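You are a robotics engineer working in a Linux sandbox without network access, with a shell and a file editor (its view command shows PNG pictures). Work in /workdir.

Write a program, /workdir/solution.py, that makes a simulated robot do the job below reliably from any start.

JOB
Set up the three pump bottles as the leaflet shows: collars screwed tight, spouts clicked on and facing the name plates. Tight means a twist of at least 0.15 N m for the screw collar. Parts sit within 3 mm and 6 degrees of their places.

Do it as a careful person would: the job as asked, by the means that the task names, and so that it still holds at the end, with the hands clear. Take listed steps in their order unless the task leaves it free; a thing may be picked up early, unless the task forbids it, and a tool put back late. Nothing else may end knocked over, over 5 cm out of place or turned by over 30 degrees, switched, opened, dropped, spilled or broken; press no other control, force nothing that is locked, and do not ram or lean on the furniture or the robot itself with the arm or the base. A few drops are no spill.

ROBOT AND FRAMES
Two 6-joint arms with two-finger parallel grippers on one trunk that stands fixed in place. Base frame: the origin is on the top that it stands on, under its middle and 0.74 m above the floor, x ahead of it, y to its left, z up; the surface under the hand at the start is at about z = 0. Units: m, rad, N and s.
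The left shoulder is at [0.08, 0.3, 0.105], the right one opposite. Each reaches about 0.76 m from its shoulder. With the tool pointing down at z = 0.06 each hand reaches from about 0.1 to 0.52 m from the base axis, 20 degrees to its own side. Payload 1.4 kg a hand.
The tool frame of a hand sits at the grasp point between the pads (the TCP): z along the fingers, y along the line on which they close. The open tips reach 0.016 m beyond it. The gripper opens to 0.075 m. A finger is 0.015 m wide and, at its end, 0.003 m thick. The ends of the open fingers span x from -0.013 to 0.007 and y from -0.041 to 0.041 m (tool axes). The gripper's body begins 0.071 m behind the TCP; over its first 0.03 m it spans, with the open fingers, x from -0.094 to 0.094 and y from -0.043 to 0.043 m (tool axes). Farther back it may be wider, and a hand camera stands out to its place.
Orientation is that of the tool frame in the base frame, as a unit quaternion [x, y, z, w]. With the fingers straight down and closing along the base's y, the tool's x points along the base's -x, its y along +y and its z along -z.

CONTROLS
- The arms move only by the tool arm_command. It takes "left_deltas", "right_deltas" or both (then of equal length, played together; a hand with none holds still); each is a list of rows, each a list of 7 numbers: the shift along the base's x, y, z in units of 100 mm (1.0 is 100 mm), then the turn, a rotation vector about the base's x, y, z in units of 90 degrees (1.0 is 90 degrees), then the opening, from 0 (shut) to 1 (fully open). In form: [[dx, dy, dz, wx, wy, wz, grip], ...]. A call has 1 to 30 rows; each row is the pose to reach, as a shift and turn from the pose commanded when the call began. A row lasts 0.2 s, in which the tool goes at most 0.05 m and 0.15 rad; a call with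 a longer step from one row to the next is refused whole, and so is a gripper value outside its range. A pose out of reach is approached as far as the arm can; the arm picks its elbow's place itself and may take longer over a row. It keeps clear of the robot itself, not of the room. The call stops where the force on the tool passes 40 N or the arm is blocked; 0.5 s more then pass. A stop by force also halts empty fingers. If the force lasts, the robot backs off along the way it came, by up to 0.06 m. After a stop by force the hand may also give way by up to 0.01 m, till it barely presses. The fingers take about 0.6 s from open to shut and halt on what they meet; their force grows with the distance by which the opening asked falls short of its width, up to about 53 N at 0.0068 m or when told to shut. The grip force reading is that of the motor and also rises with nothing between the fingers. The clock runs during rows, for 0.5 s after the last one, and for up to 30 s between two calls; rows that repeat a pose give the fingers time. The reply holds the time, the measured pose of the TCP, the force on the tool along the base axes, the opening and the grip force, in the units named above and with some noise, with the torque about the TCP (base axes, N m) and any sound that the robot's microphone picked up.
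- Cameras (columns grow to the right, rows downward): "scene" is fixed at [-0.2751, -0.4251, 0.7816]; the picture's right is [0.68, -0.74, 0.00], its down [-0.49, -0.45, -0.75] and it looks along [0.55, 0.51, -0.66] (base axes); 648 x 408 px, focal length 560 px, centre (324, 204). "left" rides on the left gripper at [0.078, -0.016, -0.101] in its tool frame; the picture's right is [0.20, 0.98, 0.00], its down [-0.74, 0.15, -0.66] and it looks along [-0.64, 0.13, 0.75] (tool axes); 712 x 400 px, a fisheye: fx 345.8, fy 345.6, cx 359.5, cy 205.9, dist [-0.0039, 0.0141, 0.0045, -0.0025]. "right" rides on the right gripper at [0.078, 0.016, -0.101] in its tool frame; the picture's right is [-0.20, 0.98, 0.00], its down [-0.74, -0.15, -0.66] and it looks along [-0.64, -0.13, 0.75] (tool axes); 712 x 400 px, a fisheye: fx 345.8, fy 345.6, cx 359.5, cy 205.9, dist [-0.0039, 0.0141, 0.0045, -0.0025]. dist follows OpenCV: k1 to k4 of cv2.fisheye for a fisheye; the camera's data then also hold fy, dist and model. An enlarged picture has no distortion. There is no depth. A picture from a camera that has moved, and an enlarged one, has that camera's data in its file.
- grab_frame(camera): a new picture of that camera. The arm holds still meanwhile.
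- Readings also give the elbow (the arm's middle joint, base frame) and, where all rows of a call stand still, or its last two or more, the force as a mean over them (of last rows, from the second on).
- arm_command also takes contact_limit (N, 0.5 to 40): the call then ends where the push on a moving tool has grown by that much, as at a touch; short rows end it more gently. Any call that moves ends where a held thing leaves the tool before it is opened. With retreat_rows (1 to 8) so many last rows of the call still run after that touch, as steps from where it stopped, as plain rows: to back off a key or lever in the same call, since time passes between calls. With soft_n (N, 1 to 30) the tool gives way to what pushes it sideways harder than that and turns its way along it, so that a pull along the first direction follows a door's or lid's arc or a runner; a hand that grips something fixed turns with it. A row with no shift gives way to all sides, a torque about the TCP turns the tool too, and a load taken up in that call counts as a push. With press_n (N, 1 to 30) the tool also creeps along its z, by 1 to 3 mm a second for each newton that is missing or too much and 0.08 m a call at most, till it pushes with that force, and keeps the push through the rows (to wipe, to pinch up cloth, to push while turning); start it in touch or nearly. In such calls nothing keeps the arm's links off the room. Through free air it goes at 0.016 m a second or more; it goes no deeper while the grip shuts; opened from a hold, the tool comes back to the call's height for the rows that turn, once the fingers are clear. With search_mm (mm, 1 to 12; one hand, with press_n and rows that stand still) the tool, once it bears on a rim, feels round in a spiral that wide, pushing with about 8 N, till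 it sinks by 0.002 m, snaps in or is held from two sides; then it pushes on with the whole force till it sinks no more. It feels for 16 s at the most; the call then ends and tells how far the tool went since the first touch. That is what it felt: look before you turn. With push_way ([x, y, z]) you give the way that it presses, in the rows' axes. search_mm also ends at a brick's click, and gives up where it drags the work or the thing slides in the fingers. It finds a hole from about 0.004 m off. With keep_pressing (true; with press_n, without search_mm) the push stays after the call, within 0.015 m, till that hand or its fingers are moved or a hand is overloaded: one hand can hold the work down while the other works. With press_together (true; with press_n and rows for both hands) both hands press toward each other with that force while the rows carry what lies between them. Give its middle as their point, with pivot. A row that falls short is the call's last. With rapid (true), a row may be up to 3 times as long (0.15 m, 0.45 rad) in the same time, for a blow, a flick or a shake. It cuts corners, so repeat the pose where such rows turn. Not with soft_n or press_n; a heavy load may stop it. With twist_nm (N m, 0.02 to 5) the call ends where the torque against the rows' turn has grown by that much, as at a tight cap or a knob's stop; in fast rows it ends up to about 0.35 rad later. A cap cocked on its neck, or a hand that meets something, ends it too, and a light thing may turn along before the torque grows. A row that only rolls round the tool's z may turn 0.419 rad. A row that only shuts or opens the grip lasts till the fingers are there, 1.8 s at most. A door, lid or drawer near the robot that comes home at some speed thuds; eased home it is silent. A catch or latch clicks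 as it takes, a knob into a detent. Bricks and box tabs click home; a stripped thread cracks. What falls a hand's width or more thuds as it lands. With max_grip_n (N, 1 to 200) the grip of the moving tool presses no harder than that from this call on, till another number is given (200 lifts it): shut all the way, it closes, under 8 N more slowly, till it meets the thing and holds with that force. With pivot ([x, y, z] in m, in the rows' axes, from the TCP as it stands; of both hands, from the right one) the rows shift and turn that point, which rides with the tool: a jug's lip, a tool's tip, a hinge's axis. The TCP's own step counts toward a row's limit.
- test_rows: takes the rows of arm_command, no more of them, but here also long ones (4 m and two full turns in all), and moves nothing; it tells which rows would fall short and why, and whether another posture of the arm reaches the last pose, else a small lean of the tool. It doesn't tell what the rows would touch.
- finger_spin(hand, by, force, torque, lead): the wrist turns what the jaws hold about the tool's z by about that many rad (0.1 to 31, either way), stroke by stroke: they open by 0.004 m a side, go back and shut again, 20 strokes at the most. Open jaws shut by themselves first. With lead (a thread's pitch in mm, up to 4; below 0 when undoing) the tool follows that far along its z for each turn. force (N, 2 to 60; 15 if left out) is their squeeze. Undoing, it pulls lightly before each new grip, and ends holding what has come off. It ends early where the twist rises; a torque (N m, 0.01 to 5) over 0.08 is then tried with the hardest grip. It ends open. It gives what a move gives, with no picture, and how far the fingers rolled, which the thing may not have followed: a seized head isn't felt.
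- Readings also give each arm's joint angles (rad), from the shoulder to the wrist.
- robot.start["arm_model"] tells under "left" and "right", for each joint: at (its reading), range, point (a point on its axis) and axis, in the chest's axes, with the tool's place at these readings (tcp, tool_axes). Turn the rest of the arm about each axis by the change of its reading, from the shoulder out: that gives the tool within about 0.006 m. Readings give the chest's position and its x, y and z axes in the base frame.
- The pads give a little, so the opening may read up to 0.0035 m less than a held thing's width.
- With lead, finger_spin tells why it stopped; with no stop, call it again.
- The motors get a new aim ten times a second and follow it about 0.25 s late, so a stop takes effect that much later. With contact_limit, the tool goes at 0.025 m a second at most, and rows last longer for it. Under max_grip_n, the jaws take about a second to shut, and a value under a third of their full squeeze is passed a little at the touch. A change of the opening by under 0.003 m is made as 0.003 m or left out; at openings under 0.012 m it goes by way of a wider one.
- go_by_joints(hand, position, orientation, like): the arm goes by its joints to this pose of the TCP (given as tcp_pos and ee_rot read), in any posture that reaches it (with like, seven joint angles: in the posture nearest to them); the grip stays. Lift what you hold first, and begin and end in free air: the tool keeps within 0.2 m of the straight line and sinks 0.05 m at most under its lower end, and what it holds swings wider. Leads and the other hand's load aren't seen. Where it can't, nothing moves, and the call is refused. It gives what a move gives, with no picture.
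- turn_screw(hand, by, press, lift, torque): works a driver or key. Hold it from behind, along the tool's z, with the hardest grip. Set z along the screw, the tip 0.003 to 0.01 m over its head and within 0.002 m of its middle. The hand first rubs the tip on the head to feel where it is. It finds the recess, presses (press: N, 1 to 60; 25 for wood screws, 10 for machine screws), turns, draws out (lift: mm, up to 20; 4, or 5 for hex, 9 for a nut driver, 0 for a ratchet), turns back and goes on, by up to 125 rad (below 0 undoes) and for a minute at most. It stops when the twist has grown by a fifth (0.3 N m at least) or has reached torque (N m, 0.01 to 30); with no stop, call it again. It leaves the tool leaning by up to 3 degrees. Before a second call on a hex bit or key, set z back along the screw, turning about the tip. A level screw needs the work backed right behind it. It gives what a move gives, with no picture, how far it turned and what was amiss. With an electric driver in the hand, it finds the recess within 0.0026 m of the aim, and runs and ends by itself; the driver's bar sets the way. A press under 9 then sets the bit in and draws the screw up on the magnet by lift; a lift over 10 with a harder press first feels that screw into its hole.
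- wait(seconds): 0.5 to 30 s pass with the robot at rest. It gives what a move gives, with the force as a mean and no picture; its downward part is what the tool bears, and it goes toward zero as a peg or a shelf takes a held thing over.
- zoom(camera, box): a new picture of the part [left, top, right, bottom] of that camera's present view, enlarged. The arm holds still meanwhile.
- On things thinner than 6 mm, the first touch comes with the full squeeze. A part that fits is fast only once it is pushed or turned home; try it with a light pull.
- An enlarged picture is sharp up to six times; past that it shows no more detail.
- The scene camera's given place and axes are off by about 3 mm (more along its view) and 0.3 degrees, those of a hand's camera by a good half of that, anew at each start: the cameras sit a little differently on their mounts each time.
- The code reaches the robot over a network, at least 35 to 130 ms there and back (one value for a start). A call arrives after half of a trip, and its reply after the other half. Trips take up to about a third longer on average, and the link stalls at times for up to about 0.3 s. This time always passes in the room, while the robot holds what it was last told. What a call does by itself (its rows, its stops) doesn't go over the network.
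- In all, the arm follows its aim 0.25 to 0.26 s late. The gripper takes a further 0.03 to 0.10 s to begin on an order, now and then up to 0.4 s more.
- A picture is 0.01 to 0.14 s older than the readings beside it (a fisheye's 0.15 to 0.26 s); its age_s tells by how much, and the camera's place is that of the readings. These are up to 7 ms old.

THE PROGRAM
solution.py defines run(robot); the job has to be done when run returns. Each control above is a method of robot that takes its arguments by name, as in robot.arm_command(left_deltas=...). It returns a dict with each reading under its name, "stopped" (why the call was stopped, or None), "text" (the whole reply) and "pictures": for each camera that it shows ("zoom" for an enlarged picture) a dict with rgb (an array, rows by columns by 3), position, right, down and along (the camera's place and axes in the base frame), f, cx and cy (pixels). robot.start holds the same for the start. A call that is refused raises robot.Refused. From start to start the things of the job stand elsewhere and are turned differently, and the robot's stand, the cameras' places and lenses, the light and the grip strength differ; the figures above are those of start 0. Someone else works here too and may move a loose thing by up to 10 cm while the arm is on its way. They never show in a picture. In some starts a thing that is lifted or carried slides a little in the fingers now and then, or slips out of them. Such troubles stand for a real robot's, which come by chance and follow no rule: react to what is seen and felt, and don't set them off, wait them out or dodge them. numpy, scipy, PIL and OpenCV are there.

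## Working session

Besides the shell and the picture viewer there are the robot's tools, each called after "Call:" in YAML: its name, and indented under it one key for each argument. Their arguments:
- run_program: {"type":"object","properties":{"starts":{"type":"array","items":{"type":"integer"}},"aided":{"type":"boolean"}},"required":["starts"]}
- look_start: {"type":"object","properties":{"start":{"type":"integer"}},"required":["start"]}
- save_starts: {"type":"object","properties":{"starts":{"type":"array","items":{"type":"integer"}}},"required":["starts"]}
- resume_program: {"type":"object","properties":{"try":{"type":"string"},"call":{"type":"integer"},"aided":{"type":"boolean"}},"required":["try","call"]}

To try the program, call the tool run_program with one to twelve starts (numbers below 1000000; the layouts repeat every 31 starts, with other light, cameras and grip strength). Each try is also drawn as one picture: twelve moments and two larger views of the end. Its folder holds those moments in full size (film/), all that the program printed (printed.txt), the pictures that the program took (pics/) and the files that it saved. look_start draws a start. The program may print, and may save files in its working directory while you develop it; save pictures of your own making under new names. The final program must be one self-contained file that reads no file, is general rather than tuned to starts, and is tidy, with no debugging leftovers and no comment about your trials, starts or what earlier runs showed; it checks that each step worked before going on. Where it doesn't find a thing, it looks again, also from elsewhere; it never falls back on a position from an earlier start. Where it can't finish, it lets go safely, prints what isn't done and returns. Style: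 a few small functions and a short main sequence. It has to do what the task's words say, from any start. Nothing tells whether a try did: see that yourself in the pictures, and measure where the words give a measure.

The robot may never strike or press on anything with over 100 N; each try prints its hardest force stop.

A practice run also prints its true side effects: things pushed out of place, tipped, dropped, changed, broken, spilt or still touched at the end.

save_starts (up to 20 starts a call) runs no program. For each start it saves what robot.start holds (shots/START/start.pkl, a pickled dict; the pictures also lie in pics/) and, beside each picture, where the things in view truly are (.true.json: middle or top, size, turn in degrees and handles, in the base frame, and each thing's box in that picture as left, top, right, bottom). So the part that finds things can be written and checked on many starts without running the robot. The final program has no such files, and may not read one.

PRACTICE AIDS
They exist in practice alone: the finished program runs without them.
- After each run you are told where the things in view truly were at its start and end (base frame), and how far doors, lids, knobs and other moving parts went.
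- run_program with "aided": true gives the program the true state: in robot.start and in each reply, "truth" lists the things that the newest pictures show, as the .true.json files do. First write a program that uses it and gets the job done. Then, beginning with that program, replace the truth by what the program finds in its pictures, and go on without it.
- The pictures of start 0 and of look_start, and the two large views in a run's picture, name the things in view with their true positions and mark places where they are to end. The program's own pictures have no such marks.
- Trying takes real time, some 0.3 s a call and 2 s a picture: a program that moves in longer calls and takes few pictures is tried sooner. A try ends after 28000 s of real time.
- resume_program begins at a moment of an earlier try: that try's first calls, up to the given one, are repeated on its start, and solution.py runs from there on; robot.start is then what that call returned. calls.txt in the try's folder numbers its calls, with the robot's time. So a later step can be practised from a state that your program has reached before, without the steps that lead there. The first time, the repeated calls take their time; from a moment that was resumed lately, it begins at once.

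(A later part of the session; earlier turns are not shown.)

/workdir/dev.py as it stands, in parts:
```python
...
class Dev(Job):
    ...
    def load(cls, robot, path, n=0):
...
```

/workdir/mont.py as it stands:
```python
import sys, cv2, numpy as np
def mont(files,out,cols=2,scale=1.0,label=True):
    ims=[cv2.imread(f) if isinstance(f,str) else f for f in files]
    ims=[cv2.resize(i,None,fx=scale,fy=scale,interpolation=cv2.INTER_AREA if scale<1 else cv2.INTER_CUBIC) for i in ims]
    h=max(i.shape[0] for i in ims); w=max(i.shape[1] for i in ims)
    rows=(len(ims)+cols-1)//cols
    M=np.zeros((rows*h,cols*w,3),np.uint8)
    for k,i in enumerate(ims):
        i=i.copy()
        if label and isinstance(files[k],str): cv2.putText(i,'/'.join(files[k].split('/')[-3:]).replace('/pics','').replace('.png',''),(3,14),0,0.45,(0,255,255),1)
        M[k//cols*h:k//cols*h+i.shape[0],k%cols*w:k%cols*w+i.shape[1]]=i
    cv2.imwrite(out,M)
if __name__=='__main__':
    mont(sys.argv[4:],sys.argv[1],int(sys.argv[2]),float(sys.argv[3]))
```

```bash
cd /workdir; cat show.sh brief.sh mm.py lib.py; for s in 7 14 11; do echo == $s; ./brief.sh 035_start$s | head -24; done
```

```text
#!/bin/bash
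# show.sh run [from] [count]
grep -v '   look\|identify\|CHECKPOINT\|^$' /workdir/runs/$1/printed.txt | sed 's/  */ /g; s/; the commanded pose is now the measured one//' | cut -c1-190 | awk -v a=${2:-0} '$1+0>=a{p=1} p' | head -${3:-150}
#!/bin/bash
./show.sh $1 ${2:-0} 900 | grep -v 'ODD pump spout\|stops so far\|clasp\|STEP\|lowered\|press\|stopped in\|FINAL\|heard: snap' | sed 's/ est \[.*//; s/ cpu [0-9]*$//; s/\. / /g; s/\.\]/]/g; s/^ *\([0-9]*\) [0-9.]* /\1 /; s/TRUE //; s/\[ /[/g' | cut -c1-150
import cv2, numpy as np, sys
run, h, cols = sys.argv[1], int(sys.argv[2]), int(sys.argv[3])
ims=[cv2.imread(f'/workdir/runs/{run}/o{int(n):04d}.jpg') for n in sys.argv[4:]]
ims=[cv2.putText(cv2.resize(i,None,fx=h/i.shape[0],fy=h/i.shape[0],interpolation=cv2.INTER_CUBIC),n,(5,20),0,.6,(0,255,255),2) for i,n in zip(ims,sys.argv[4:]) if i is not None]
rows=[np.hstack(ims[k:k+cols]) for k in range(0,len(ims),cols)]
W=max(r.shape[1] for r in rows)
cv2.imwrite('/tmp/a.png',np.vstack([np.pad(r,((0,0),(0,W-r.shape[1]),(0,0))) for r in rows]))
import pickle,sys,time,json,glob,os
from mont import mont
PARTS=os.environ.get('PARTS','a_geometry b_shapes c_belief d_vision e_arm f_world g_motion h_task i_job').split()
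for n in PARTS: exec(compile(open(f'/workdir/src/{n}.py').read(),f'/workdir/src/{n}.py','exec'))
np.set_printoptions(precision=2,suppress=True,linewidth=170)
def start(s): return pickle.load(open(f'/workdir/shots/{s}/start.pkl','rb'))
def truth(s):
    th={}
    for f in sorted(glob.glob(f'/workdir/shots/{s}/pics/*.true.json')):
        for t in json.load(open(f))['things']: th[(t['name'],tuple(t['centre']))]=t
    return list(th.values())
def dots(I,uv,col=(0,255,0),scale=1):
    for u in (uv+.5)*scale-.5: cv2.circle(I,tuple(int(x) for x in (u*8).round().clip(-1e5,1e5)),7,col,-1,cv2.LINE_AA,3)
== 7
22 PICK bottle [287 -327 -0] right tilt 0
31 RECOVER ['insist:1617', 'install:1420', 'carry:1245', 'drive:950']
 ODD red square bottle [288 -330 95] foot 43 yaw 94 tilt 0 off 166
40 RETRACED bottle False
 ODD red square bottle [407 -298 25] foot 0 yaw 82 tilt 90 off 265
Trouble: found no bottle
81 RECOVER ['run:1672', 'run:1527', 'insist:1617', 'install:1411']
 ODD red square bottle [407 -298 25] foot 0 yaw 82 tilt 90 off 265
Trouble: found no bottle
133 RECOVER ['run:1672', 'run:1527', 'insist:1617', 'install:1411']
 ODD red square bottle [407 -298 25] foot 0 yaw 82 tilt 90 off 265
Trouble: found no bottle
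187 RECOVER ['run:1672', 'run:1527', 'insist:1617', 'install:1411']
 ODD red square bottle [407 -298 25] foot 0 yaw 82 tilt 90 off 265
Trouble: found no bottle
239 RECOVER ['run:1672', 'run:1527', 'insist:1617', 'install:1411']
 ODD red square bottle [407 -298 25] foot 0 yaw 82 tilt 90 off 265
Trouble: found no bottle
289 RECOVER ['run:1672', 'run:1527', 'insist:1617', 'install:1411']
 ODD red square bottle [407 -298 25] foot 0 yaw 82 tilt 90 off 265
Trouble: found no bottle
351 RECOVER ['run:1672', 'run:1527', 'insist:1617', 'install:1411']
 ODD red square bottle [407 -298 25] foot 0 yaw 82 tilt 90 off 265
Trouble: found no bottle
== 14
30 PICK bottle [151 166 0] left tilt 10
47 lined [0 0] [0.2 -0.4 5.9 -0.1 0.1 -0.2] | [354 134 92] foot 40 yaw -91 tilt 1
49 entered [-0.8 0.9 -8 0.8 2.2 -0 ] | [355 135 78] foot 25 yaw -91 tilt 2
55 SITS bottle [-0.9 0.3 0 -0 -0.2 -0.8] | [353 136 60] foot 8 yaw -90 tilt 0
55 PICK bottle [160 49 -0] left tilt 20
73 lined [0 0] [-0.3 0.1 2 -0.4 -0.1 -0.4] | [354 -15 88] foot 36 yaw 180 tilt 0
75 entered [-1.1 -0.7 -6.3 -1.1 1 -0.2] | [354 -15 80] foot 27 yaw 180 tilt 1
81 SITS bottle [-0.5 -0.3 -0.5 0 0 -0.5] | [353 -14 60] foot 8 yaw -180 tilt 0
81 PICK bottle [185 -127 -0] left tilt 20
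92 RECOVER ['insist:1617', 'install:1420', 'carry:1245', 'drive:950']
 ODD cream square bottle [190 -124 95] foot 43 yaw 135 tilt 1 off 193
101 RETRACED bottle False
 ODD cream square bottle [421 81 42] foot -9 yaw 93 tilt 126 off 91
 ODD screw collar [481 91 8] foot 0 yaw -162 tilt 0 off 8
Trouble: found no bottle
157 RECOVER ['run:1672', 'run:1527', 'insist:1617', 'install:1411']
 ODD cream square bottle [421 81 42] foot -9 yaw 93 tilt 126 off 90
 ODD screw collar [481 91 8] foot 0 yaw -162 tilt 0 off 8
Trouble: found no bottle
210 RECOVER ['run:1672', 'run:1527', 'insist:1617', 'install:1411']
 ODD cream square bottle [421 81 42] foot -9 yaw 93 tilt 126 off 90
 ODD screw collar [481 91 8] foot 0 yaw -162 tilt 0 off 8
Trouble: found no bottle
263 RECOVER ['run:1672', 'run:1527', 'insist:1617', 'install:1411']
== 11
30 PICK bottle [123 -135 -0] right tilt 10
47 lined [0 0] [-0.2 0.2 1.7 -0.3 -0.1 0.5] | [355 -215 88] foot 35 yaw -89 tilt 1
49 entered [-0.2 -1 -7.3 -1.9 -0.6 0.6] | [356 -214 78] foot 25 yaw -89 tilt 2
55 SITS bottle [0.1 -0.8 -0.3 0.3 -0.3 -0.6] | [353 -215 60] foot 8 yaw -90 tilt 0
55 PICK bottle [292 -319 -0] right tilt 10
69 lined [0 0] [-0.6 -0.2 3.1 0.2 0.2 0.2] | [354 -140 89] foot 37 yaw -179 tilt 1
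71 entered [-1.1 0.9 -8.2 1.6 1.3 0.5] | [355 -139 78] foot 25 yaw -179 tilt 2
77 SITS bottle [-1.3 1.1 0.4 -0 -0.2 -0.1] | [353 -140 60] foot 8 yaw -180 tilt 0
77 PICK bottle [445 -388 -0] right tilt 10
101 lined [0 0] [-0.7 -0.1 3.6 0.1 -0.1 -0.4] | [355 -64 89] foot 37 yaw -180 tilt 1
103 entered [0.9 1.6 -6.5 1.5 -1.2 -0.5] | [354 -64 79] foot 26 yaw -180 tilt 2
108 SITS bottle [-0.3 0.2 0 -0.2 0.2 -0.8] | [354 -64 60] foot 8 yaw -179 tilt 0
108 PICK pump [342 105 10] right tilt 36
125 lined [0 0] [-0.9 0.1 4.2 0.1 0 -0.3] | [352 -215 178] foot 116 yaw 105 tilt 0
127 entered [-1.9 1 -7.1 0 2.7 -0 ] | [353 -214 167] foot 104 yaw 105 tilt 3
134 SITS pump [-1.6 -1.3 -0.1 0 0.2 0 ] | [353 -216 86] foot 24 yaw 107 tilt 0
134 PICK pump [402 119 10] left tilt 36
154 lined [0 0] [1.2 -0.7 5.7 -0.1 -0.1 0 ] | [354 -64 180] foot 118 yaw 105 tilt 0
156 entered [2.8 -0.6 -9.6 1.8 0.7 0.2] | [357 -64 165] foot 103 yaw 105 tilt 2
163 SITS pump [0.3 -0.6 -0.5 0 0.1 -0.1] | [353 -63 86] foot 24 yaw 105 tilt 0
163 PICK pump [462 134 10] left tilt 42
177 entered [-569 17.4 -54.2 -76 -28.2 -87.9] | [353 -63 86] foot 24 yaw 105 tilt 0
Trouble: out of reach
177 RECOVER ['insist:1478', 'move:1318', 'enter:1266', 'line_up:1254']
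```

```bash
cd /workdir; for s in 0 7 14; do echo == $s; done >/dev/null; awk '$1+0>=36 && !p{p=1} p' runs/035_start0/printed.txt | head -32 | cut -c1-260; echo; awk '$1+0>=22 && !p{p=1} p' runs/035_start7/printed.txt | head -24 | cut -c1-260
```

```text
  36   82.7 identify [ 51. 163.  10.] ['collar']
  36   82.7 CHECKPOINT 36
  36   82.7 STEP install
  36   82.7 PICK bottle [224. 105.  -0.] left tilt 10 cpu 41
  39   look l w [-1.1  1.8  0.3 -0.2  0.1 -0. ] tr76 fi88 fi99 tr92 ra97 bo80 ~bo83 bo80 bo36! co98 sp70 sp47? sp66 na89 na96
  40   look l z [ 0.3  0.  -0.1 -0.1  0.  -0. ] fi96 fi100 tr98 bo80 bo82 co81 sp67 sp44? sp71
  42   look l w [-0.4  0.8  0.4  0.   0.1 -0.1] tr82 fi74 fi100 tr92 ra100 bo84 ~bo85 bo84 bo22? co97 sp82 sp73 na87 na96
  44   look l w [0.1 0.  0.  0.  0.1 0. ] tr72 fi83 fi100 tr94 ra98 bo87 bo10! co96 sp81 sp43! na86 na96
  45  107.6   clasp [-0.4 -0.7 -0.1  0.3 -0.5 -0.2] w 49.8
  47   look l z [-0.5 -1.2 -0.  -0.  -0.1  0.1] fi87 fi100 tr99 bo60 bo93 bo42! co97 sp98 sp62 sp78
   [48 arm_command] stopped in row 9 (left hand): the held thing left the tool; the commanded pose is now the measured one
Trouble: stopped in row 9 (left hand): the held thing left the tool; the commanded pose is now the measured one
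  48  114.0   RECOVER ['insist:1617', 'install:1420', 'carry:1245', 'drive:950']
       ODD blue square bottle [225. 110.  96.] foot 44 yaw 121 tilt 0 off 131
  54   look l z [ 4.   0.1  1.3 -0.3  0.5  0.1] tr99 bo12! sp79
  57   look r z [ 0.3  0.1 -1.2  0.1 -0.   0.1] fi100 tr99 ra86 bo11! co92 na93
  57  141.9   RETRACED bottle False
       ODD blue square bottle [430. 164.  42.] foot -5 yaw 126 tilt 110 off 233
  58   look s w  tr95 ra95 pu79 pu79 pu75 co83 co91 sp81 na91 na81
  59  141.9 identify [208. 355.  60.] []
  60  141.9 identify [118. -22.  60.] []
  61  141.9 identify [562. 375.  60.] []
  64   look l w [-0.3 -0.1 -0.4  0.  -0.2  0.1] tr88 fi90 fi98 tr93 ra90 bo87 bo97 pu96 pu85 co85 sp83 sp79 na91
  65  157.3 identify [ 278. -339.   60.] []
  66  157.3 identify [469. -24.  60.] []
  68   look l w [ 0.9  0.7  0.7 -0.2  0.1 -0. ] tr81 fi90 fi100 tr98 bo57 bo93 co82 sp69 sp78 sp71
  69  167.0 identify [ 483. -118.   60.] []
  70  167.0 identify [ 274. -329.   60.] []
  71  167.0 identify [ 226. -266.   60.] []
  72  167.0 identify [509.   9.  60.] []
  73  167.0 identify [ 264. -306.   60.] []
  76   look r w [ 0.5  0.2 -0.3  0.  -0.1  0.1] tr86 fi92 fi89 tr96 ra91 pu12? pu61 co85 co98 co97 sp83 na87 na96 na85

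  22   look r w [ 0.  -1.8 -1.4  0.4  0.2 -0. ] tr87 fi97 fi90 tr99 ra83 ~ra84 ra83 bo94 pu86 pu75 co87 sp77 na85 na94 na94
  22   52.1 CHECKPOINT 22
  22   52.1 STEP install
  22   52.1 PICK bottle [ 287. -327.   -0.] right tilt 0 cpu 28
  24   look r w [ 0.1 -0.5  2.4  0.4  0.1 -0.5] tr87 fi98 fi88 tr98 bo95 bo87 co91 sp71 sp81
  25   look r z [-0.1 -0.1 -0.1 -0.1  0.1  0.1] fi100 fi100 bo77 sp58
  27   look r w [-0.1  0.1 -0.4 -0.  -0.1 -0.2] tr86 fi100 fi85 tr99 bo93 bo92 sp68
  28   63.7   clasp [-0.3 -0.2  0.7 -0.3  0.   0.1] w 49.9
  30   look r z [-0.6 -0.7  0.1  0.1 -0.2  0.1] fi100 fi87 bo96 sp80
   [31 arm_command] stopped in row 6 (right hand): the held thing left the tool; the commanded pose is now the measured one
Trouble: stopped in row 6 (right hand): the held thing left the tool; the commanded pose is now the measured one
  31   69.2   RECOVER ['insist:1617', 'install:1420', 'carry:1245', 'drive:950']
       ODD red square bottle [ 288. -330.   95.] foot 43 yaw 94 tilt 0 off 166
  37   look r z [ 0.  0. -0. -0. -0. -0.] bo9!
  40   look l z [ 0.5  2.  -1.5 -0.1 -0.1 -0.1] fi100 tr80 bo8! sp62
  40   89.3   RETRACED bottle False
       ODD red square bottle [ 407. -298.   25.] foot 0 yaw 82 tilt 90 off 265
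  41   look s w  tr98 ra91 bo66 bo93 pu100 co83 co99 co100 sp69 sp91 sp85 na72 na98 na100
  42   89.3 identify [189. -76.  60.] []
  44   look l w [ 0.7 -0.8 -0.1 -0.2 -0.3  0.1] tr82 fi86 fi97 tr96 ra97 bo79 bo98 pu92 co92 sp49! sp65 na93 na81
  45   96.2 identify [ 511. -186.   60.] []
  48   look r w [ 0.1  0.7 -0.2  0.   0.2  0.1] tr86 fi99 fi89 tr97 ra77 ~ra79 ra77 bo95 pu0? pu82 pu81 co88 co99 sp77 na77 na92 na98
  50   look r w [-0.  -0.1  0.1  0.  -0.  -0. ] fi98 fi86
  52   look r w [-0.2 -0.9 -0.3  0.1 -0.   0. ] tr85 fi100 fi89 tr100 ra80 ~ra80 ra80 bo90 pu86 pu68 co92 sp100 na83 na83 na94
```

```bash
cd /workdir; awk '$1+0>=163 && !p{p=1} p' runs/035_start11/printed.txt | head -50 | cut -c1-260
```

```text
 163   look l w [-0.2  0.   0.2  0.  -0.1  0.1] tr78 fi89 fi86 tr87 ~tr88 tr87 bo88 bo88 bo87 pu77 pu57 ~pu77 pu57 sp51 sp82 sp77 na100
 163  292.9   SITS pump [ 0.3 -0.6 -0.5  0.   0.1 -0.1] | TRUE [353. -63.  86.] foot 24 yaw 105 tilt 0 est [356. -68.]
 163  292.9 CHECKPOINT 163
 163  292.9 STEP install
 163  292.9 PICK pump [462. 134.  10.] left tilt 42 cpu 94
 165   look l w [ 0.8  0.4 -0.8 -0.1  0.1  0.1] tr80? fi89 fi81 ra85 ~ra85 ra85 bo96 bo94 bo100 pu68 pu73 ~pu72 pu73 sp77 na67
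 166   look l z [ 0.3 -0.1 -0.2 -0.   0.  -0.1] fi100 fi94 ra86 pu80 na77
 168   look l w [ 0.3 -0.3 -0.4 -0.  -0.1  0.1] tr84 fi91 fi83 tr92 ra98 bo96 pu76 ~pu76 pu76 sp82
 170   look l w [ 0.1  0.1  0.1 -0.  -0.  -0.1] tr81 fi89 fi85 tr92 ra97 bo96 pu68 ~pu69 pu68 sp84
 171  306.9   clasp [ 1.   0.7  0.6 -0.1  0.1 -0.4] w 12.7
 173   look l z [ 0.4 -0.3  0.   0.   0.  -0. ] fi93 fi98 ra100 pu81 ~pu85 pu81
 175   look l w [ 0. -0. -0. -0. -0.  0.] fi100 fi97 pu69
 176   look s w  tr66 ~tr66 tr66 ra76 ~ra76 ra76 bo0? bo73 bo92 pu65 pu0! co95 co64 co18! sp2! sp88 sp87 na2! na95 na93
 177   look l z [ 0. -0. -0. -0. -0.  0.] fi100 fi93 pu84 ~pu83 pu84
 177  314.3   entered [-569.    17.4  -54.2  -76.   -28.2  -87.9] | TRUE [353. -63.  86.] foot 24 yaw 105 tilt 0 est [-50. 202.]
Trouble: out of reach
 177  314.3   RECOVER ['insist:1478', 'move:1318', 'enter:1266', 'line_up:1254']
       ODD white pump [ 345. -156.  192.] foot 129 yaw 58 tilt 4 off 63
Trouble: arm_command was refused: row 1 steps farther than a row can; nothing moved
 178  314.3   RECOVER ['assemble:1491', 'insist:1477', 'recover:1441', 'send:928']
       ODD white pump [ 345. -156.  192.] foot 129 yaw 58 tilt 4 off 63
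Trouble: arm_command was refused: row 1 steps farther than a row can; nothing moved
 179  314.3   RECOVER ['assemble:1491', 'insist:1477', 'recover:1441', 'send:928']
       ODD white pump [ 345. -156.  192.] foot 129 yaw 58 tilt 4 off 63
Trouble: arm_command was refused: row 1 steps farther than a row can; nothing moved
 180  314.3   RECOVER ['assemble:1491', 'insist:1477', 'recover:1441', 'send:928']
       ODD white pump [ 345. -156.  192.] foot 129 yaw 58 tilt 4 off 63
Trouble: arm_command was refused: row 1 steps farther than a row can; nothing moved
 181  314.3   RECOVER ['assemble:1491', 'insist:1477', 'recover:1441', 'send:928']
       ODD white pump [ 345. -156.  192.] foot 129 yaw 58 tilt 4 off 63
Trouble: arm_command was refused: row 1 steps farther than a row can; nothing moved
 182  314.3   RECOVER ['assemble:1491', 'insist:1477', 'recover:1441', 'send:928']
       ODD white pump [ 345. -156.  192.] foot 129 yaw 58 tilt 4 off 63
Trouble: arm_command was refused: row 1 steps farther than a row can; nothing moved
 183  314.3   RECOVER ['assemble:1491', 'insist:1477', 'recover:1441', 'send:928']
       ODD white pump [ 345. -156.  192.] foot 129 yaw 58 tilt 4 off 63
Trouble: arm_command was refused: row 1 steps farther than a row can; nothing moved
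Giving up: arm_command was refused: row 1 steps farther than a row can; nothing moved
 184  314.3 STEP withdraw
 185   look l z [ 0. -0. -0. -0. -0.  0.] fi100 fi93 pu84 ~pu82 pu84
Trouble: no clear way
 185  314.3   RECOVER ['run:1531', 'insist:1478', 'move:1316', 'travel:1044']
       ODD white pump [ 345. -156.  192.] foot 129 yaw 58 tilt 4 off 63
Trouble: arm_command was refused: row 1 steps farther than a row can; nothing moved
 186  314.3   RECOVER ['run:1531', 'insist:1477', 'recover:1441', 'send:928']
       ODD white pump [ 345. -156.  192.] foot 129 yaw 58 tilt 4 off 63
Trouble: arm_command was refused: row 1 steps farther than a row can; nothing moved
 187  314.3   RECOVER ['run:1531', 'insist:1477', 'recover:1441', 'send:928']
       ODD white pump [ 345. -156.  192.] foot 129 yaw 58 tilt 4 off 63
Trouble: arm_command was refused: row 1 steps farther than a row can; nothing moved
```

```bash
cd /workdir; grep -l "left the tool" runs/*/printed.txt; echo; grep -H "left the tool" runs/*/printed.txt | grep -v Trouble | cut -c1-140; echo; grep -H "SLID" runs/03[345]*/printed.txt | cut -c1-200; ls runs | tr '\n' ' '
```

```text
runs/023_start7/printed.txt
runs/032_start3/printed.txt
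runs/035_start0/printed.txt
runs/035_start14/printed.txt
runs/035_start7/printed.txt

runs/023_start7/printed.txt:   [321 arm_command] stopped in row 5 (left hand): the held thing left the tool; the commanded pose is now the m
runs/023_start7/printed.txt:STOP stopped in row 5 (left hand): the held thing left the tool; the commanded pose is now the measured one
runs/023_start7/printed.txt:   [337 arm_command] stopped in row 17 (left hand): the held thing left the tool; the commanded pose is now the 
runs/023_start7/printed.txt:STOP stopped in row 17 (left hand): the held thing left the tool; the commanded pose is now the measured one
runs/032_start3/printed.txt:   [102 arm_command] stopped in row 7 (right hand): the held thing left the tool; the commanded pose is now the 
runs/035_start0/printed.txt:   [48 arm_command] stopped in row 9 (left hand): the held thing left the tool; the commanded pose is now the me
runs/035_start14/printed.txt:   [92 arm_command] stopped in row 10 (left hand): the held thing left the tool; the commanded pose is now the 
runs/035_start7/printed.txt:   [31 arm_command] stopped in row 6 (right hand): the held thing left the tool; the commanded pose is now the m

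runs/033_start2/printed.txt: 660 1255.0   SLID name plate [ 1.4  0.4  1.   0.6  6.1 -0.6] | TRUE [346. 143.  68.] foot 51 yaw -90 tilt 13 est [342. 141.]
runs/033_start2/printed.txt: 728 1361.2   SLID name plate [-0.4 -0.1  0.4  0.2 -4.   0.4] | TRUE [464. 144.  66.] foot 50 yaw -91 tilt 0 est [466. 142.]
runs/033_start8/printed.txt:  65  120.8   SLID bottle [-0.3 -0.1 -4.9 -1.6 -0.4  0.2] | TRUE [355.  60.  94.] foot 41 yaw -180 tilt 1 est [358.  67.]
runs/033_start8/printed.txt: 601 1115.3   SLID name plate [ 0.1  0.1 -0.2  0.3  5.4 -0.2] | TRUE [303. 134.  38.] foot 22 yaw -90 tilt 0 est [306. 143.]
runs/033_start8/printed.txt: 640 1174.6   SLID name plate [-0.7 -0.3 -0.8 -0.4  5.2  0.5] | TRUE [485. 243.  68.] foot 52 yaw -84 tilt 0 est [496. 253.]
runs/033_start8/printed.txt: 756 1339.1   SLID name plate [-1.7 -0.1 -0.4  0.3 -5.4 -0.4] | TRUE [295. -18.  88.] foot 73 yaw -91 tilt 24 est [301.  -8.]
runs/033_start9/printed.txt: 196  323.9   SLID pump [-0.5 -0.9  3.   1.2 12.1  0.1] | TRUE [303. -78. 251.] foot 188 yaw 28 tilt 14 est [310. -91.]
runs/033_start9/printed.txt: 200  330.4   SLID pump [ 2.8  0.5 -0.3 -0.7 11.2 -0.4] | TRUE [300. -62. 186.] foot 123 yaw 59 tilt 11 est [309. -70.]
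runs/033_start9/printed.txt: 660 1259.4   SLID name plate [-0.1  0.2 -0.4  0.1 -4.   0.6] | TRUE [253.  83.  70.] foot 54 yaw -90 tilt 2 est [257.  78.]
runs/033_start9/printed.txt: 738 1373.2   SLID name plate [ 0.9  0.3  0.   3.  -3.   1.1] | TRUE [320. 210.  68.] foot 50 yaw -103 tilt 4 est [325. 204.]
runs/034_start2/printed.txt: 875 1602.0   SLID name plate [-0.2  0.3 -0.   0.3 -7.8  1.5] | TRUE [301.  37.  81.] foot 65 yaw -91 tilt 1 est [301.  36.]
runs/035_start10/printed.txt: 217  370.0   SLID collar [-0.1 -1.2 -0.   5.2 -1.3 -1.1] | TRUE [ 354. -166.  115.] foot 107 yaw -154 tilt 1 est [ 355. -168.]
runs/035_start10/printed.txt: 537 1007.7   SLID spout [ 0.  -0.6  3.1  3.3  1.7  0.1] | TRUE [ 352. -352.   56.] foot 44 yaw 12 tilt 1 est [ 349. -341.]
runs/035_start10/printed.txt: 630 1150.2   SLID spout [-1.3 -0.4 -1.9 -6.1  8.5  0.3] | TRUE [337. -13. 163.] foot 151 yaw -89 tilt 4 est [354. -14.]
runs/035_start10/printed.txt: 683 1239.9   SLID spout [ 0.3  0.4 -0.4 -3.8  2.2 -0.3] | TRUE [ 210. -327.   34.] foot 16 yaw 145 tilt 13 est [ 201. -342.]
runs/035_start13/printed.txt: 713 1294.2   SLID name plate [ 1.6 -0.5  0.6 -0.2 -6.2 -0.2] | TRUE [ 301. -266.   84.] foot 67 yaw -90 tilt 7 est [ 300. -272.]
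runs/035_start13/printed.txt: 724 1309.6   SLID name plate [-2.1  0.4  0.3 -0.5 -7.6 -0.9] | TRUE [ 304. -266.   54.] foot 38 yaw -92 tilt 6 est [ 302. -272.]
runs/035_start16/printed.txt:  62  117.5   SLID bottle [ -1.3  -0.5 -30.1  -1.   -0.1  -0.1] | TRUE [360.  -7.  86.] foot 32 yaw -179 tilt 5 est [361.  -9.]
runs/035_start16/printed.txt: 428  768.7   SLID collar [ 0.6 -2.3  5.4 -0.3 -0.7 -1. ] | TRUE [428. 113.  99.] foot 90 yaw -160 tilt 0 est [429. 112.]
runs/035_start16/printed.txt: 430  801.8   SLID collar [-0.7  2.  -4.1  0.1  0.8 -0.3] | TRUE [426. 115. 109.] foot 100 yaw -160 tilt 1 est [426. 113.]
runs/035_start16/printed.txt: 605 1116.0   SLID spout [-0.2  0.1 -0.5  1.1  3.5  3.2] | TRUE [341.  60. 173.] foot 159 yaw -86 tilt 5 est [356.  60.]
runs/035_start17/printed.txt: 128  225.8   SLID pump [ 1.1  0.  -0.4 -0.6  4.6 -1.1] | TRUE [355. 135. 125.] foot 63 yaw 44 tilt 0 est [360. 135.]
runs/035_start17/printed.txt: 678 1274.8   SLID name plate [3.1 0.4 1.5 3.6 0.  1.1] | TRUE [400. 256.  70.] foot 52 yaw -99 tilt 6 est [406. 256.]
001_start0 003_start1 003_start7 004_start5 004_start7 005_start7 006_start12 006_start7 007_start12 007_start7 008_start38 008_start43 009_start13 009_start2 010_start2 010_start7 011_start7 012_start7 013_start7 014_start2 014_start7 015_start7 016_start7 017_start7 018_start7 019_start7 020_start7 021_start7 022_start2 022_start7 023_start7 024_start7 025_start12 025_start7 026_start7 027_start7 028_start0 028_start2 029_start0 029_start2 030_start0 030_start1 030_start2 030_start3 031_start0 032_start1 032_start3 033_start0 033_start2 033_start4 033_start5 033_start8 033_start9 034_start2 035_start0 035_start10 035_start11 035_start12 035_start13 035_start14 035_start15 035_start16 035_start17 035_start19 035_start6 035_start7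 
```

```bash
cd /workdir; cat > t_drop.py <<'E'
import pickle,sys,numpy as np
np.set_printoptions(precision=3,suppress=True,linewidth=200)
run,n=sys.argv[1],int(sys.argv[2])
log=pickle.load(open(f'runs/{run}/log.pkl','rb'))
for k,name,kw,r in log:
    if n-4<=k<=n+3:
        h='left' if 'left_deltas' in kw else 'right' if 'right_deltas' in kw else None
        print(k,name,{a:(len(b) if 'deltas' in a else b) for a,b in kw.items()},r.get('time'))
        if h:
            print('   ',r[h+'_tcp_pos'],'w',r[h+'_grip_width'],'f',r[h+'_gripper_force'],r['stopped'])
            if k==n: print(np.array(kw[h+'_deltas']))
        for t in r.get('truth',[]) if isinstance(r.get('truth'),list) else []:
            if 'bottle' in t['name'] and k>=n-1: print('      ',t['name'],t['centre'],t['tilt'])
E
python3 t_drop.py 035_start0 48; python3 t_drop.py 035_start7 31;  python3 t_drop.py 035_start14 92
```

```text
44 grab_frame {'camera': 'left'} None
45 arm_command {'left_deltas': 1, 'max_grip_n': 40} 107.6
    [0.2291, 0.0981, 0.0778] w 0.0498 f 37.2 None
46 arm_command {'left_deltas': 9} 110.0
    [0.2298, 0.0994, 0.1219] w 0.0498 f 37.3 None
47 zoom {'camera': 'left', 'box': [176.74008526997952, 0.0, 539.3484016216497, 362.6083163516702]} None
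       blue square bottle [0.225, 0.11, 0.096] 0
       cream square bottle [0.247, -0.179, 0.052] 0
       red square bottle [0.455, -0.064, 0.052] 0
       bottle caddy [0.34, 0.06, 0.017] 0
48 arm_command {'left_deltas': 11} 114.0
    [0.3628, 0.1245, 0.1309] w 0.0 f 0.0 stopped in row 9 (left hand): the held thing left the tool; the commanded pose is now the measured one
[[ 0.094  0.006 -0.053  0.018  0.008 -0.033  0.   ]
 [ 0.263  0.026  0.009  0.02  -0.001 -0.08   0.   ]
 [ 0.521  0.067  0.1    0.022 -0.016 -0.15   0.   ]
 [ 0.781  0.122  0.188  0.024 -0.034 -0.22   0.   ]
 [ 1.042  0.19   0.272  0.026 -0.054 -0.29   0.   ]
 [ 1.294  0.267  0.327  0.03  -0.071 -0.356  0.   ]
 [ 1.317  0.252  0.075  0.045 -0.022 -0.358  0.   ]
 [ 1.323  0.248 -0.051  0.053  0.003 -0.359  0.   ]
 [ 1.323  0.248 -0.051  0.053  0.003 -0.359  0.   ]
 [ 1.323  0.248 -0.051  0.053  0.003 -0.359  0.   ]
 [ 1.323  0.248 -0.051  0.053  0.003 -0.359  0.   ]]
       blue square bottle [0.43, 0.164, 0.042] 110
       cream square bottle [0.247, -0.179, 0.052] 0
       red square bottle [0.455, -0.064, 0.052] 0
       bottle caddy [0.34, 0.06, 0.017] 0
49 arm_command {'left_deltas': 1, 'max_grip_n': 60} 115.0
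    [0.3626, 0.1243, 0.131] w 0.012 f 0.1 None
       blue square bottle [0.43, 0.164, 0.042] 110
       cream square bottle [0.247, -0.179, 0.052] 0
       red square bottle [0.455, -0.064, 0.052] 0
       bottle caddy [0.34, 0.06, 0.017] 0
50 arm_command {'left_deltas': 9} 117.4
    [0.3617, 0.126, 0.1753] w 0.012 f 0.0 None
       blue square bottle [0.43, 0.164, 0.042] 110
       cream square bottle [0.247, -0.179, 0.052] 0
       red square bottle [0.455, -0.064, 0.052] 0
       bottle caddy [0.34, 0.06, 0.017] 0
51 arm_command {'left_deltas': 26} 123.6
    [0.2288, 0.5125, 0.2049] w 0.012 f 0.1 None
       blue square bottle [0.43, 0.164, 0.042] 110
       cream square bottle [0.247, -0.179, 0.052] 0
       red square bottle [0.455, -0.064, 0.052] 0
27 grab_frame {'camera': 'right'} None
28 arm_command {'right_deltas': 1, 'max_grip_n': 40} 63.7
    [0.2893, -0.3312, 0.0707] w 0.0499 f 34.5 None
29 arm_command {'right_deltas': 9} 66.1
    [0.2885, -0.3305, 0.1148] w 0.0499 f 35.4 None
30 zoom {'camera': 'right', 'box': [179.71403530033288, 0.0, 536.9455882621033, 357.23155296177043]} None
       blue square bottle [0.175, -0.174, 0.052] 0
       cream square bottle [0.451, -0.023, 0.052] 0
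       red square bottle [0.288, -0.33, 0.095] 0
31 arm_command {'right_deltas': 12} 69.2
    [0.3474, -0.1737, 0.1535] w 0.0031 f 0.1 stopped in row 6 (right hand): the held thing left the tool; the commanded pose is now the measured one
[[ 0.068  0.126 -0.041  0.005  0.02   0.003  0.   ]
 [ 0.21   0.35   0.021  0.011  0.012 -0.001  0.   ]
 [ 0.382  0.698  0.106  0.019  0.003 -0.008  0.   ]
 [ 0.504  1.069  0.183  0.03  -0.006 -0.014  0.   ]
 [ 0.576  1.454  0.252  0.042 -0.012 -0.019  0.   ]
 [ 0.599  1.847  0.315  0.055 -0.016 -0.025  0.   ]
 [ 0.574  2.24   0.365  0.069 -0.017 -0.03   0.   ]
 [ 0.595  2.258  0.108  0.043  0.029 -0.032  0.   ]
 [ 0.6    2.26  -0.023  0.03   0.052 -0.033  0.   ]
 [ 0.6    2.26  -0.023  0.03   0.052 -0.033  0.   ]
 [ 0.6    2.26  -0.023  0.03   0.052 -0.033  0.   ]
 [ 0.6    2.26  -0.023  0.03   0.052 -0.033  0.   ]]
       blue square bottle [0.175, -0.174, 0.052] 0
       cream square bottle [0.451, -0.023, 0.052] 0
       red square bottle [0.407, -0.298, 0.025] 90
       bottle caddy [0.34, -0.04, 0.017] 0
32 arm_command {'right_deltas': 1, 'max_grip_n': 60} 70.2
    [0.3475, -0.1739, 0.1535] w 0.0149 f 0.1 None
       blue square bottle [0.175, -0.174, 0.052] 0
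       cream square bottle [0.451, -0.023, 0.052] 0
       red square bottle [0.407, -0.298, 0.025] 90
       bottle caddy [0.34, -0.04, 0.017] 0
33 arm_command {'right_deltas': 8} 72.4
    [0.3465, -0.1744, 0.1964] w 0.0149 f 0.2 None
       blue square bottle [0.175, -0.174, 0.052] 0
       cream square bottle [0.451, -0.023, 0.052] 0
       red square bottle [0.407, -0.298, 0.025] 90
34 arm_command {'right_deltas': 15} 76.4
    [0.2282, -0.514, 0.2052] w 0.0149 f 0.0 None
       blue square bottle [0.175, -0.174, 0.052] 0
       cream square bottle [0.451, -0.023, 0.052] 0
       red square bottle [0.407, -0.298, 0.025] 90
88 grab_frame {'camera': 'left'} None
89 arm_command {'left_deltas': 1, 'max_grip_n': 40} 156.8
    [0.1903, -0.1225, 0.0755] w 0.0499 f 36.1 None
90 arm_command {'left_deltas': 9} 159.2
    [0.1874, -0.121, 0.1181] w 0.0499 f 36.2 None
91 zoom {'camera': 'left', 'box': [178.58944338612415, 0.0, 547.1055566609459, 368.51611327482175]} None
       blue square bottle [0.353, 0.136, 0.06] 0
       cream square bottle [0.19, -0.124, 0.095] 1
       red square bottle [0.353, -0.014, 0.06] 0
92 arm_command {'left_deltas': 15} 164.1
    [0.3428, 0.0631, 0.1759] w 0.0 f 46.2 stopped in row 10 (left hand): the held thing left the tool; the commanded pose is now the measured one
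[[ 0.09   0.155  0.15  -0.011  0.006 -0.028  0.   ]
 [ 0.268  0.334  0.252 -0.011  0.003 -0.073  0.   ]
 [ 0.526  0.599  0.405 -0.019 -0.01  -0.144  0.   ]
 [ 0.765  0.879  0.554 -0.031 -0.03  -0.217  0.   ]
 [ 0.973  1.159  0.694 -0.044 -0.06  -0.289  0.   ]
 [ 1.147  1.428  0.824 -0.055 -0.097 -0.357  0.   ]
 [ 1.289  1.684  0.946 -0.064 -0.141 -0.423  0.   ]
 [ 1.402  1.924  1.062 -0.069 -0.191 -0.484  0.   ]
 [ 1.526  1.95   0.748 -0.054 -0.143 -0.509  0.   ]
 [ 1.582  1.908  0.343 -0.036 -0.067 -0.509  0.   ]
 [ 1.597  1.897  0.071 -0.025 -0.015 -0.509  0.   ]
 [ 1.597  1.897 -0.065 -0.019  0.011 -0.508  0.   ]
 [ 1.597  1.897 -0.065 -0.019  0.011 -0.508  0.   ]
 [ 1.597  1.897 -0.065 -0.019  0.011 -0.508  0.   ]
 [ 1.597  1.897 -0.065 -0.019  0.011 -0.508  0.   ]]
       blue square bottle [0.354, 0.135, 0.06] 0
       cream square bottle [0.421, 0.081, 0.042] 126
       red square bottle [0.353, -0.014, 0.06] 0
       bottle caddy [0.34, 0.06, 0.017] 0
93 arm_command {'left_deltas': 1, 'max_grip_n': 60} 165.1
    [0.3426, 0.0628, 0.176] w 0.012 f 0.0 None
       blue square bottle [0.354, 0.135, 0.06] 0
       cream square bottle [0.421, 0.081, 0.042] 126
       red square bottle [0.353, -0.014, 0.06] 0
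       bottle caddy [0.34, 0.06, 0.017] 0
94 arm_command {'left_deltas': 8} 167.3
    [0.3423, 0.0642, 0.2204] w 0.012 f 0.1 None
       blue square bottle [0.354, 0.135, 0.06] 0
       cream square bottle [0.421, 0.081, 0.042] 126
       red square bottle [0.353, -0.014, 0.06] 0
       bottle caddy [0.34, 0.06, 0.017] 0
95 arm_command {'left_deltas': 25} 173.4
    [0.2297, 0.5124, 0.2041] w 0.012 f 0.1 None
       blue square bottle [0.354, 0.135, 0.06] 0
       cream square bottle [0.421, 0.081, 0.042] 126
       red square bottle [0.353, -0.014, 0.06] 0
```

```bash
cd /workdir; ./show.sh 023_start7 300 40 | cut -c1-170; echo ======; ./show.sh 032_start3 90 22 | cut -c1-170; echo =====; ./brief.sh 035_start16 50 | head -12
```

```text
 307 519.1 clasp [-0.3 -0.51 -1.19 0.11 -0.43 0.28] w 31.0
 [310 arm_command] stopped in row 4 (left hand): the torque grew by the amount asked
STOP stopped in row 4 (left hand): the torque grew by the amount asked
 311 531.1 stroke 25 0.15 10 [-3.88 0.29 1.81 34.01 -0.3 92.36] lag [-0.1 0.1 -0.1 0.2 -0.1 -0.3] F [-1. -0. -0.] w 30.7 [0.04, -0.03, 0.0]
 true screw collar [354. 35. 109.] [0.1, 0.117] yaw -75.0 tilt 0 | est [351.73 39.91 100.79 -0.46 0.92 -0.06]
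 true blue square bottle [354. 35. 60.] [0.008, 0.112] yaw -2.0 tilt 0 | est [352.51 40.24 7.77 0.18 -0.04 -0.06]
 318 542.8 clasp [ 0.72 -0.03 -0.62 0.12 -0.37 -0.32] w 31.0
 [321 arm_command] stopped in row 5 (left hand): the held thing left the tool
STOP stopped in row 5 (left hand): the held thing left the tool
 322 558.0 stroke 25 0.2 11 [ -0.44 -12.73 -3.26 39.48 -2.97 100.09] lag [-0.1 0.1 -0.1 0.1 -0. -0. ] F [0. 0. 0.] w 0.0 [0.1, 0.06, 0.04]
 true screw collar [354. 34. 109.] [0.1, 0.117] yaw -75.0 tilt 0 | est [351.9 39.35 100.67 -0.49 0.93 1. ]
 true blue square bottle [354. 34. 60.] [0.008, 0.112] yaw 0.0 tilt 0 | est [352.68 39.73 7.78 0.19 -0.03 0.99]
 334 578.1 clasp [ 0.45 0.21 0.38 0.02 -0.54 0.28] w 30.7
 [337 arm_command] stopped in row 17 (left hand): the held thing left the tool
STOP stopped in row 17 (left hand): the held thing left the tool
 338 593.7 stroke 25 0.25 13 [ 5.94 -7.55 -4.17 49.25 -1.56 121.6 ] lag [-0. -0. 0.1 -0.1 0.1 0. ] F [-0. -1. -0.] w 0.0 [0.07, -0.02, 0.08]
 true screw collar [354. 34. 109.] [0.1, 0.117] yaw -75.0 tilt 0 | est [351.33 39.27 100.82 -0.51 0.95 2.16]
 true blue square bottle [354. 34. 60.] [0.008, 0.112] yaw 0.0 tilt 0 | est [352.14 39.71 7.79 0.2 -0.02 2.16]
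 347 609.5 clasp [-2.97 -1.17 -1.51 0.48 -0.98 0.23] w 31.0
 350 623.5 stroke 25 0.3 13 [ -4.39 1.18 3.3 43.68 -0.14 120.97] lag [-0.4 1.3 -0.7 1.7 -0.9 -2. ] F [-8. 4. 0.] w 30.4 [0.02, -0.16, 0.34]
 true screw collar [354. 35. 109.] [0.1, 0.117] yaw -78.0 tilt 0 | est [351.51 39.89 101. -0.51 0.97 0.66]
 true blue square bottle [354. 35. 60.] [0.008, 0.112] yaw -2.0 tilt 0 | est [352.32 40.32 7.79 0.2 -0.01 0.66]
 358 637.1 clasp [ 0.18 0.09 -0.48 -0.64 -0.22 -0.24] w 31.0
 [361 arm_command] stopped in row 6 (left hand): the torque grew by the amount asked
STOP stopped in row 6 (left hand): the torque grew by the amount asked
 362 650.9 stroke 35 0.3 10 [-4.11 -0.03 2.65 35.94 -0.05 98.28] lag [-0.1 0.1 -0.1 0.2 -0.1 -0.3] F [-0. 1. 0.] w 30.7 [0.05, -0.03, -0.02]
 true screw collar [354. 35. 109.] [0.1, 0.117] yaw -81.0 tilt 0 | est [352.08 40.38 100.91 -0.51 0.98 -0.6 ]
 true blue square bottle [354. 35. 60.] [0.008, 0.112] yaw -3.0 tilt 0 | est [352.9 40.8 7.8 0.2 -0.01 -0.6 ]
 370 664.0 clasp [-0.56 0.1 -0. -0.74 -0.56 -0.66] w 31.0
 373 679.8 stroke 35 0.4 13 [ -1.02 -1.84 2.27 45.41 -0.51 121.02] lag [-0.5 1.2 -0.7 1.9 0.3 -1.7] F [-8. 4. -0.] w 30.4 [0.01, -0.14, 0.29]
 true screw collar [355. 35. 109.] [0.1, 0.117] yaw -83.0 tilt 0 | est [352.39 40.48 100.9 -0.51 1. -1.16]
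 true blue square bottle [355. 35. 60.] [0.008, 0.112] yaw -3.0 tilt 0 | est [353.22 40.92 7.8 0.21 -0.01 -1.16]
======
 90 175.9 SITS bottle [-0.9 0.4 -0. -0.1 -0.3 -0.3] | TRUE [353. -65. 60.] foot 8 yaw -180 tilt 0 est [351. -67.]
 90 175.9 STEP install
 90 175.9 PICK bottle [ 446. -208. -0.] right tilt 0 cpu 83
 101 195.7 clasp [-0.6 0.1 0.6 -0.1 0.4 0.7] w 49.9
 [102 arm_command] stopped in row 7 (right hand): the held thing left the tool
Trouble: stopped in row 7 (right hand): the held thing left the tool
 102 198.6 RECOVER ['install:1391', 'move:1285', 'pick:1493', 'pick:1198', 'lift:951', 'glide:944', 'drive:935', 'send:919']
 106 201.8 PICK bottle [ 444. -207. 0.] right tilt 0 cpu 91
 117 230.7 clasp [ 0.1 -0.1 0.1 0.2 0.1 -0.8] w 49.9
 127 243.7 lined [0. 0.] [ 1.1 0.3 5. -0.1 -0.1 -0.1] | TRUE [ 356. -139. 90.] foot 38 yaw 0 tilt 1 est [ 353. -142.]
 129 246.6 entered [-1. -1.6 -8.5 -1.7 2. -0. ] | TRUE [ 355. -139. 77.] foot 22 yaw 0 tilt 4 est [ 353. -143.]
 131 249.6 lowered [-0.8 0.1 1.1 0.1 0.1 -0.1] lag [-0.4 -1.4 0.7 -0.8 -0.5 -0.4] F [6. 5. 1.] w 49.9
 134 253.8 SITS bottle [-0.9 -0.4 1.5 0.4 -0.4 -0.6] | TRUE [ 353. -140. 60.] foot 8 yaw 0 tilt 0 est [ 351. -144.]
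 134 253.8 STEP install
 134 253.8 PICK pump [323. 96. 10.] right tilt 30 cpu 103
 142 268.8 clasp [ 0.8 -0.2 -0.1 0.3 -0.2 -0.2] w 12.8
 153 282.8 lined [0. 0.] [-0.8 -0.5 4. -0.6 -0.1 0.4] | TRUE [ 353. -215. 177.] foot 115 yaw 44 tilt 0 est [ 352. -217.]
 155 285.7 entered [-1.5 -2.1 -8.2 -3. 1.6 0.8] | TRUE [ 355. -214. 165.] foot 102 yaw 44 tilt 3 est [ 355. -217.]
 159 292.2 lowered [-0.3 0.6 1.4 0.1 0.2 0.3] lag [ 0.4 -0.7 0.8 -1.1 0.8 0.6] F [5. 1. 4.] w 12.8
 162 296.3 SITS pump [-0.7 -1.5 0.4 -0.3 -0.2 0.1] | TRUE [ 354. -215. 86.] foot 24 yaw 44 tilt 0 est [ 351. -218.]
 162 296.3 STEP install
 162 296.3 PICK pump [385. 101. 10.] right tilt 36 cpu 114
=====
51 SITS bottle [1.2 1.6 0.1 -0.2 0 0.1] | [353 59 60] foot 8 yaw 0 tilt 0
51 PICK bottle [464 -19 -0] right tilt 30
62 SLID bottle [-1.3 -0.5 -30.1 -1 -0.1 -0.1] | [360 -7 86] foot 32 yaw -179 tilt 5
71 lined [0 0] [0.5 0.1 3.8 -0.3 -0.2 -0.2] | [353 -14 90] foot 37 yaw -179 tilt 0
84 lined [0 0] [-0.5 -0.1 3.1 0.1 0.2 0.6] | [354 -14 89] foot 37 yaw -178 tilt 0
86 entered [-1 0 -7 0.9 0.9 0.7] | [355 -14 79] foot 26 yaw -178 tilt 1
92 SITS bottle [-0.7 1.2 -0 0.2 -0.1 0.1] | [353 -15 60] foot 8 yaw -179 tilt 0
92 PICK bottle [201 -209 -0] left tilt 30
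112 lined [0 0] [1.1 -1.3 5.6 -0.4 -0.1 -0.2] | [355 134 91] foot 39 yaw 179 tilt 0
114 entered [-0.8 0.3 -7 1 2 0.3] | [355 134 78] foot 25 yaw 180 tilt 2
120 SITS bottle [-0.7 0.9 0.1 0.1 0.1 -0.8] | [354 135 60] foot 8 yaw 179 tilt 0
120 PICK pump [334 339 10] left tilt 30
```

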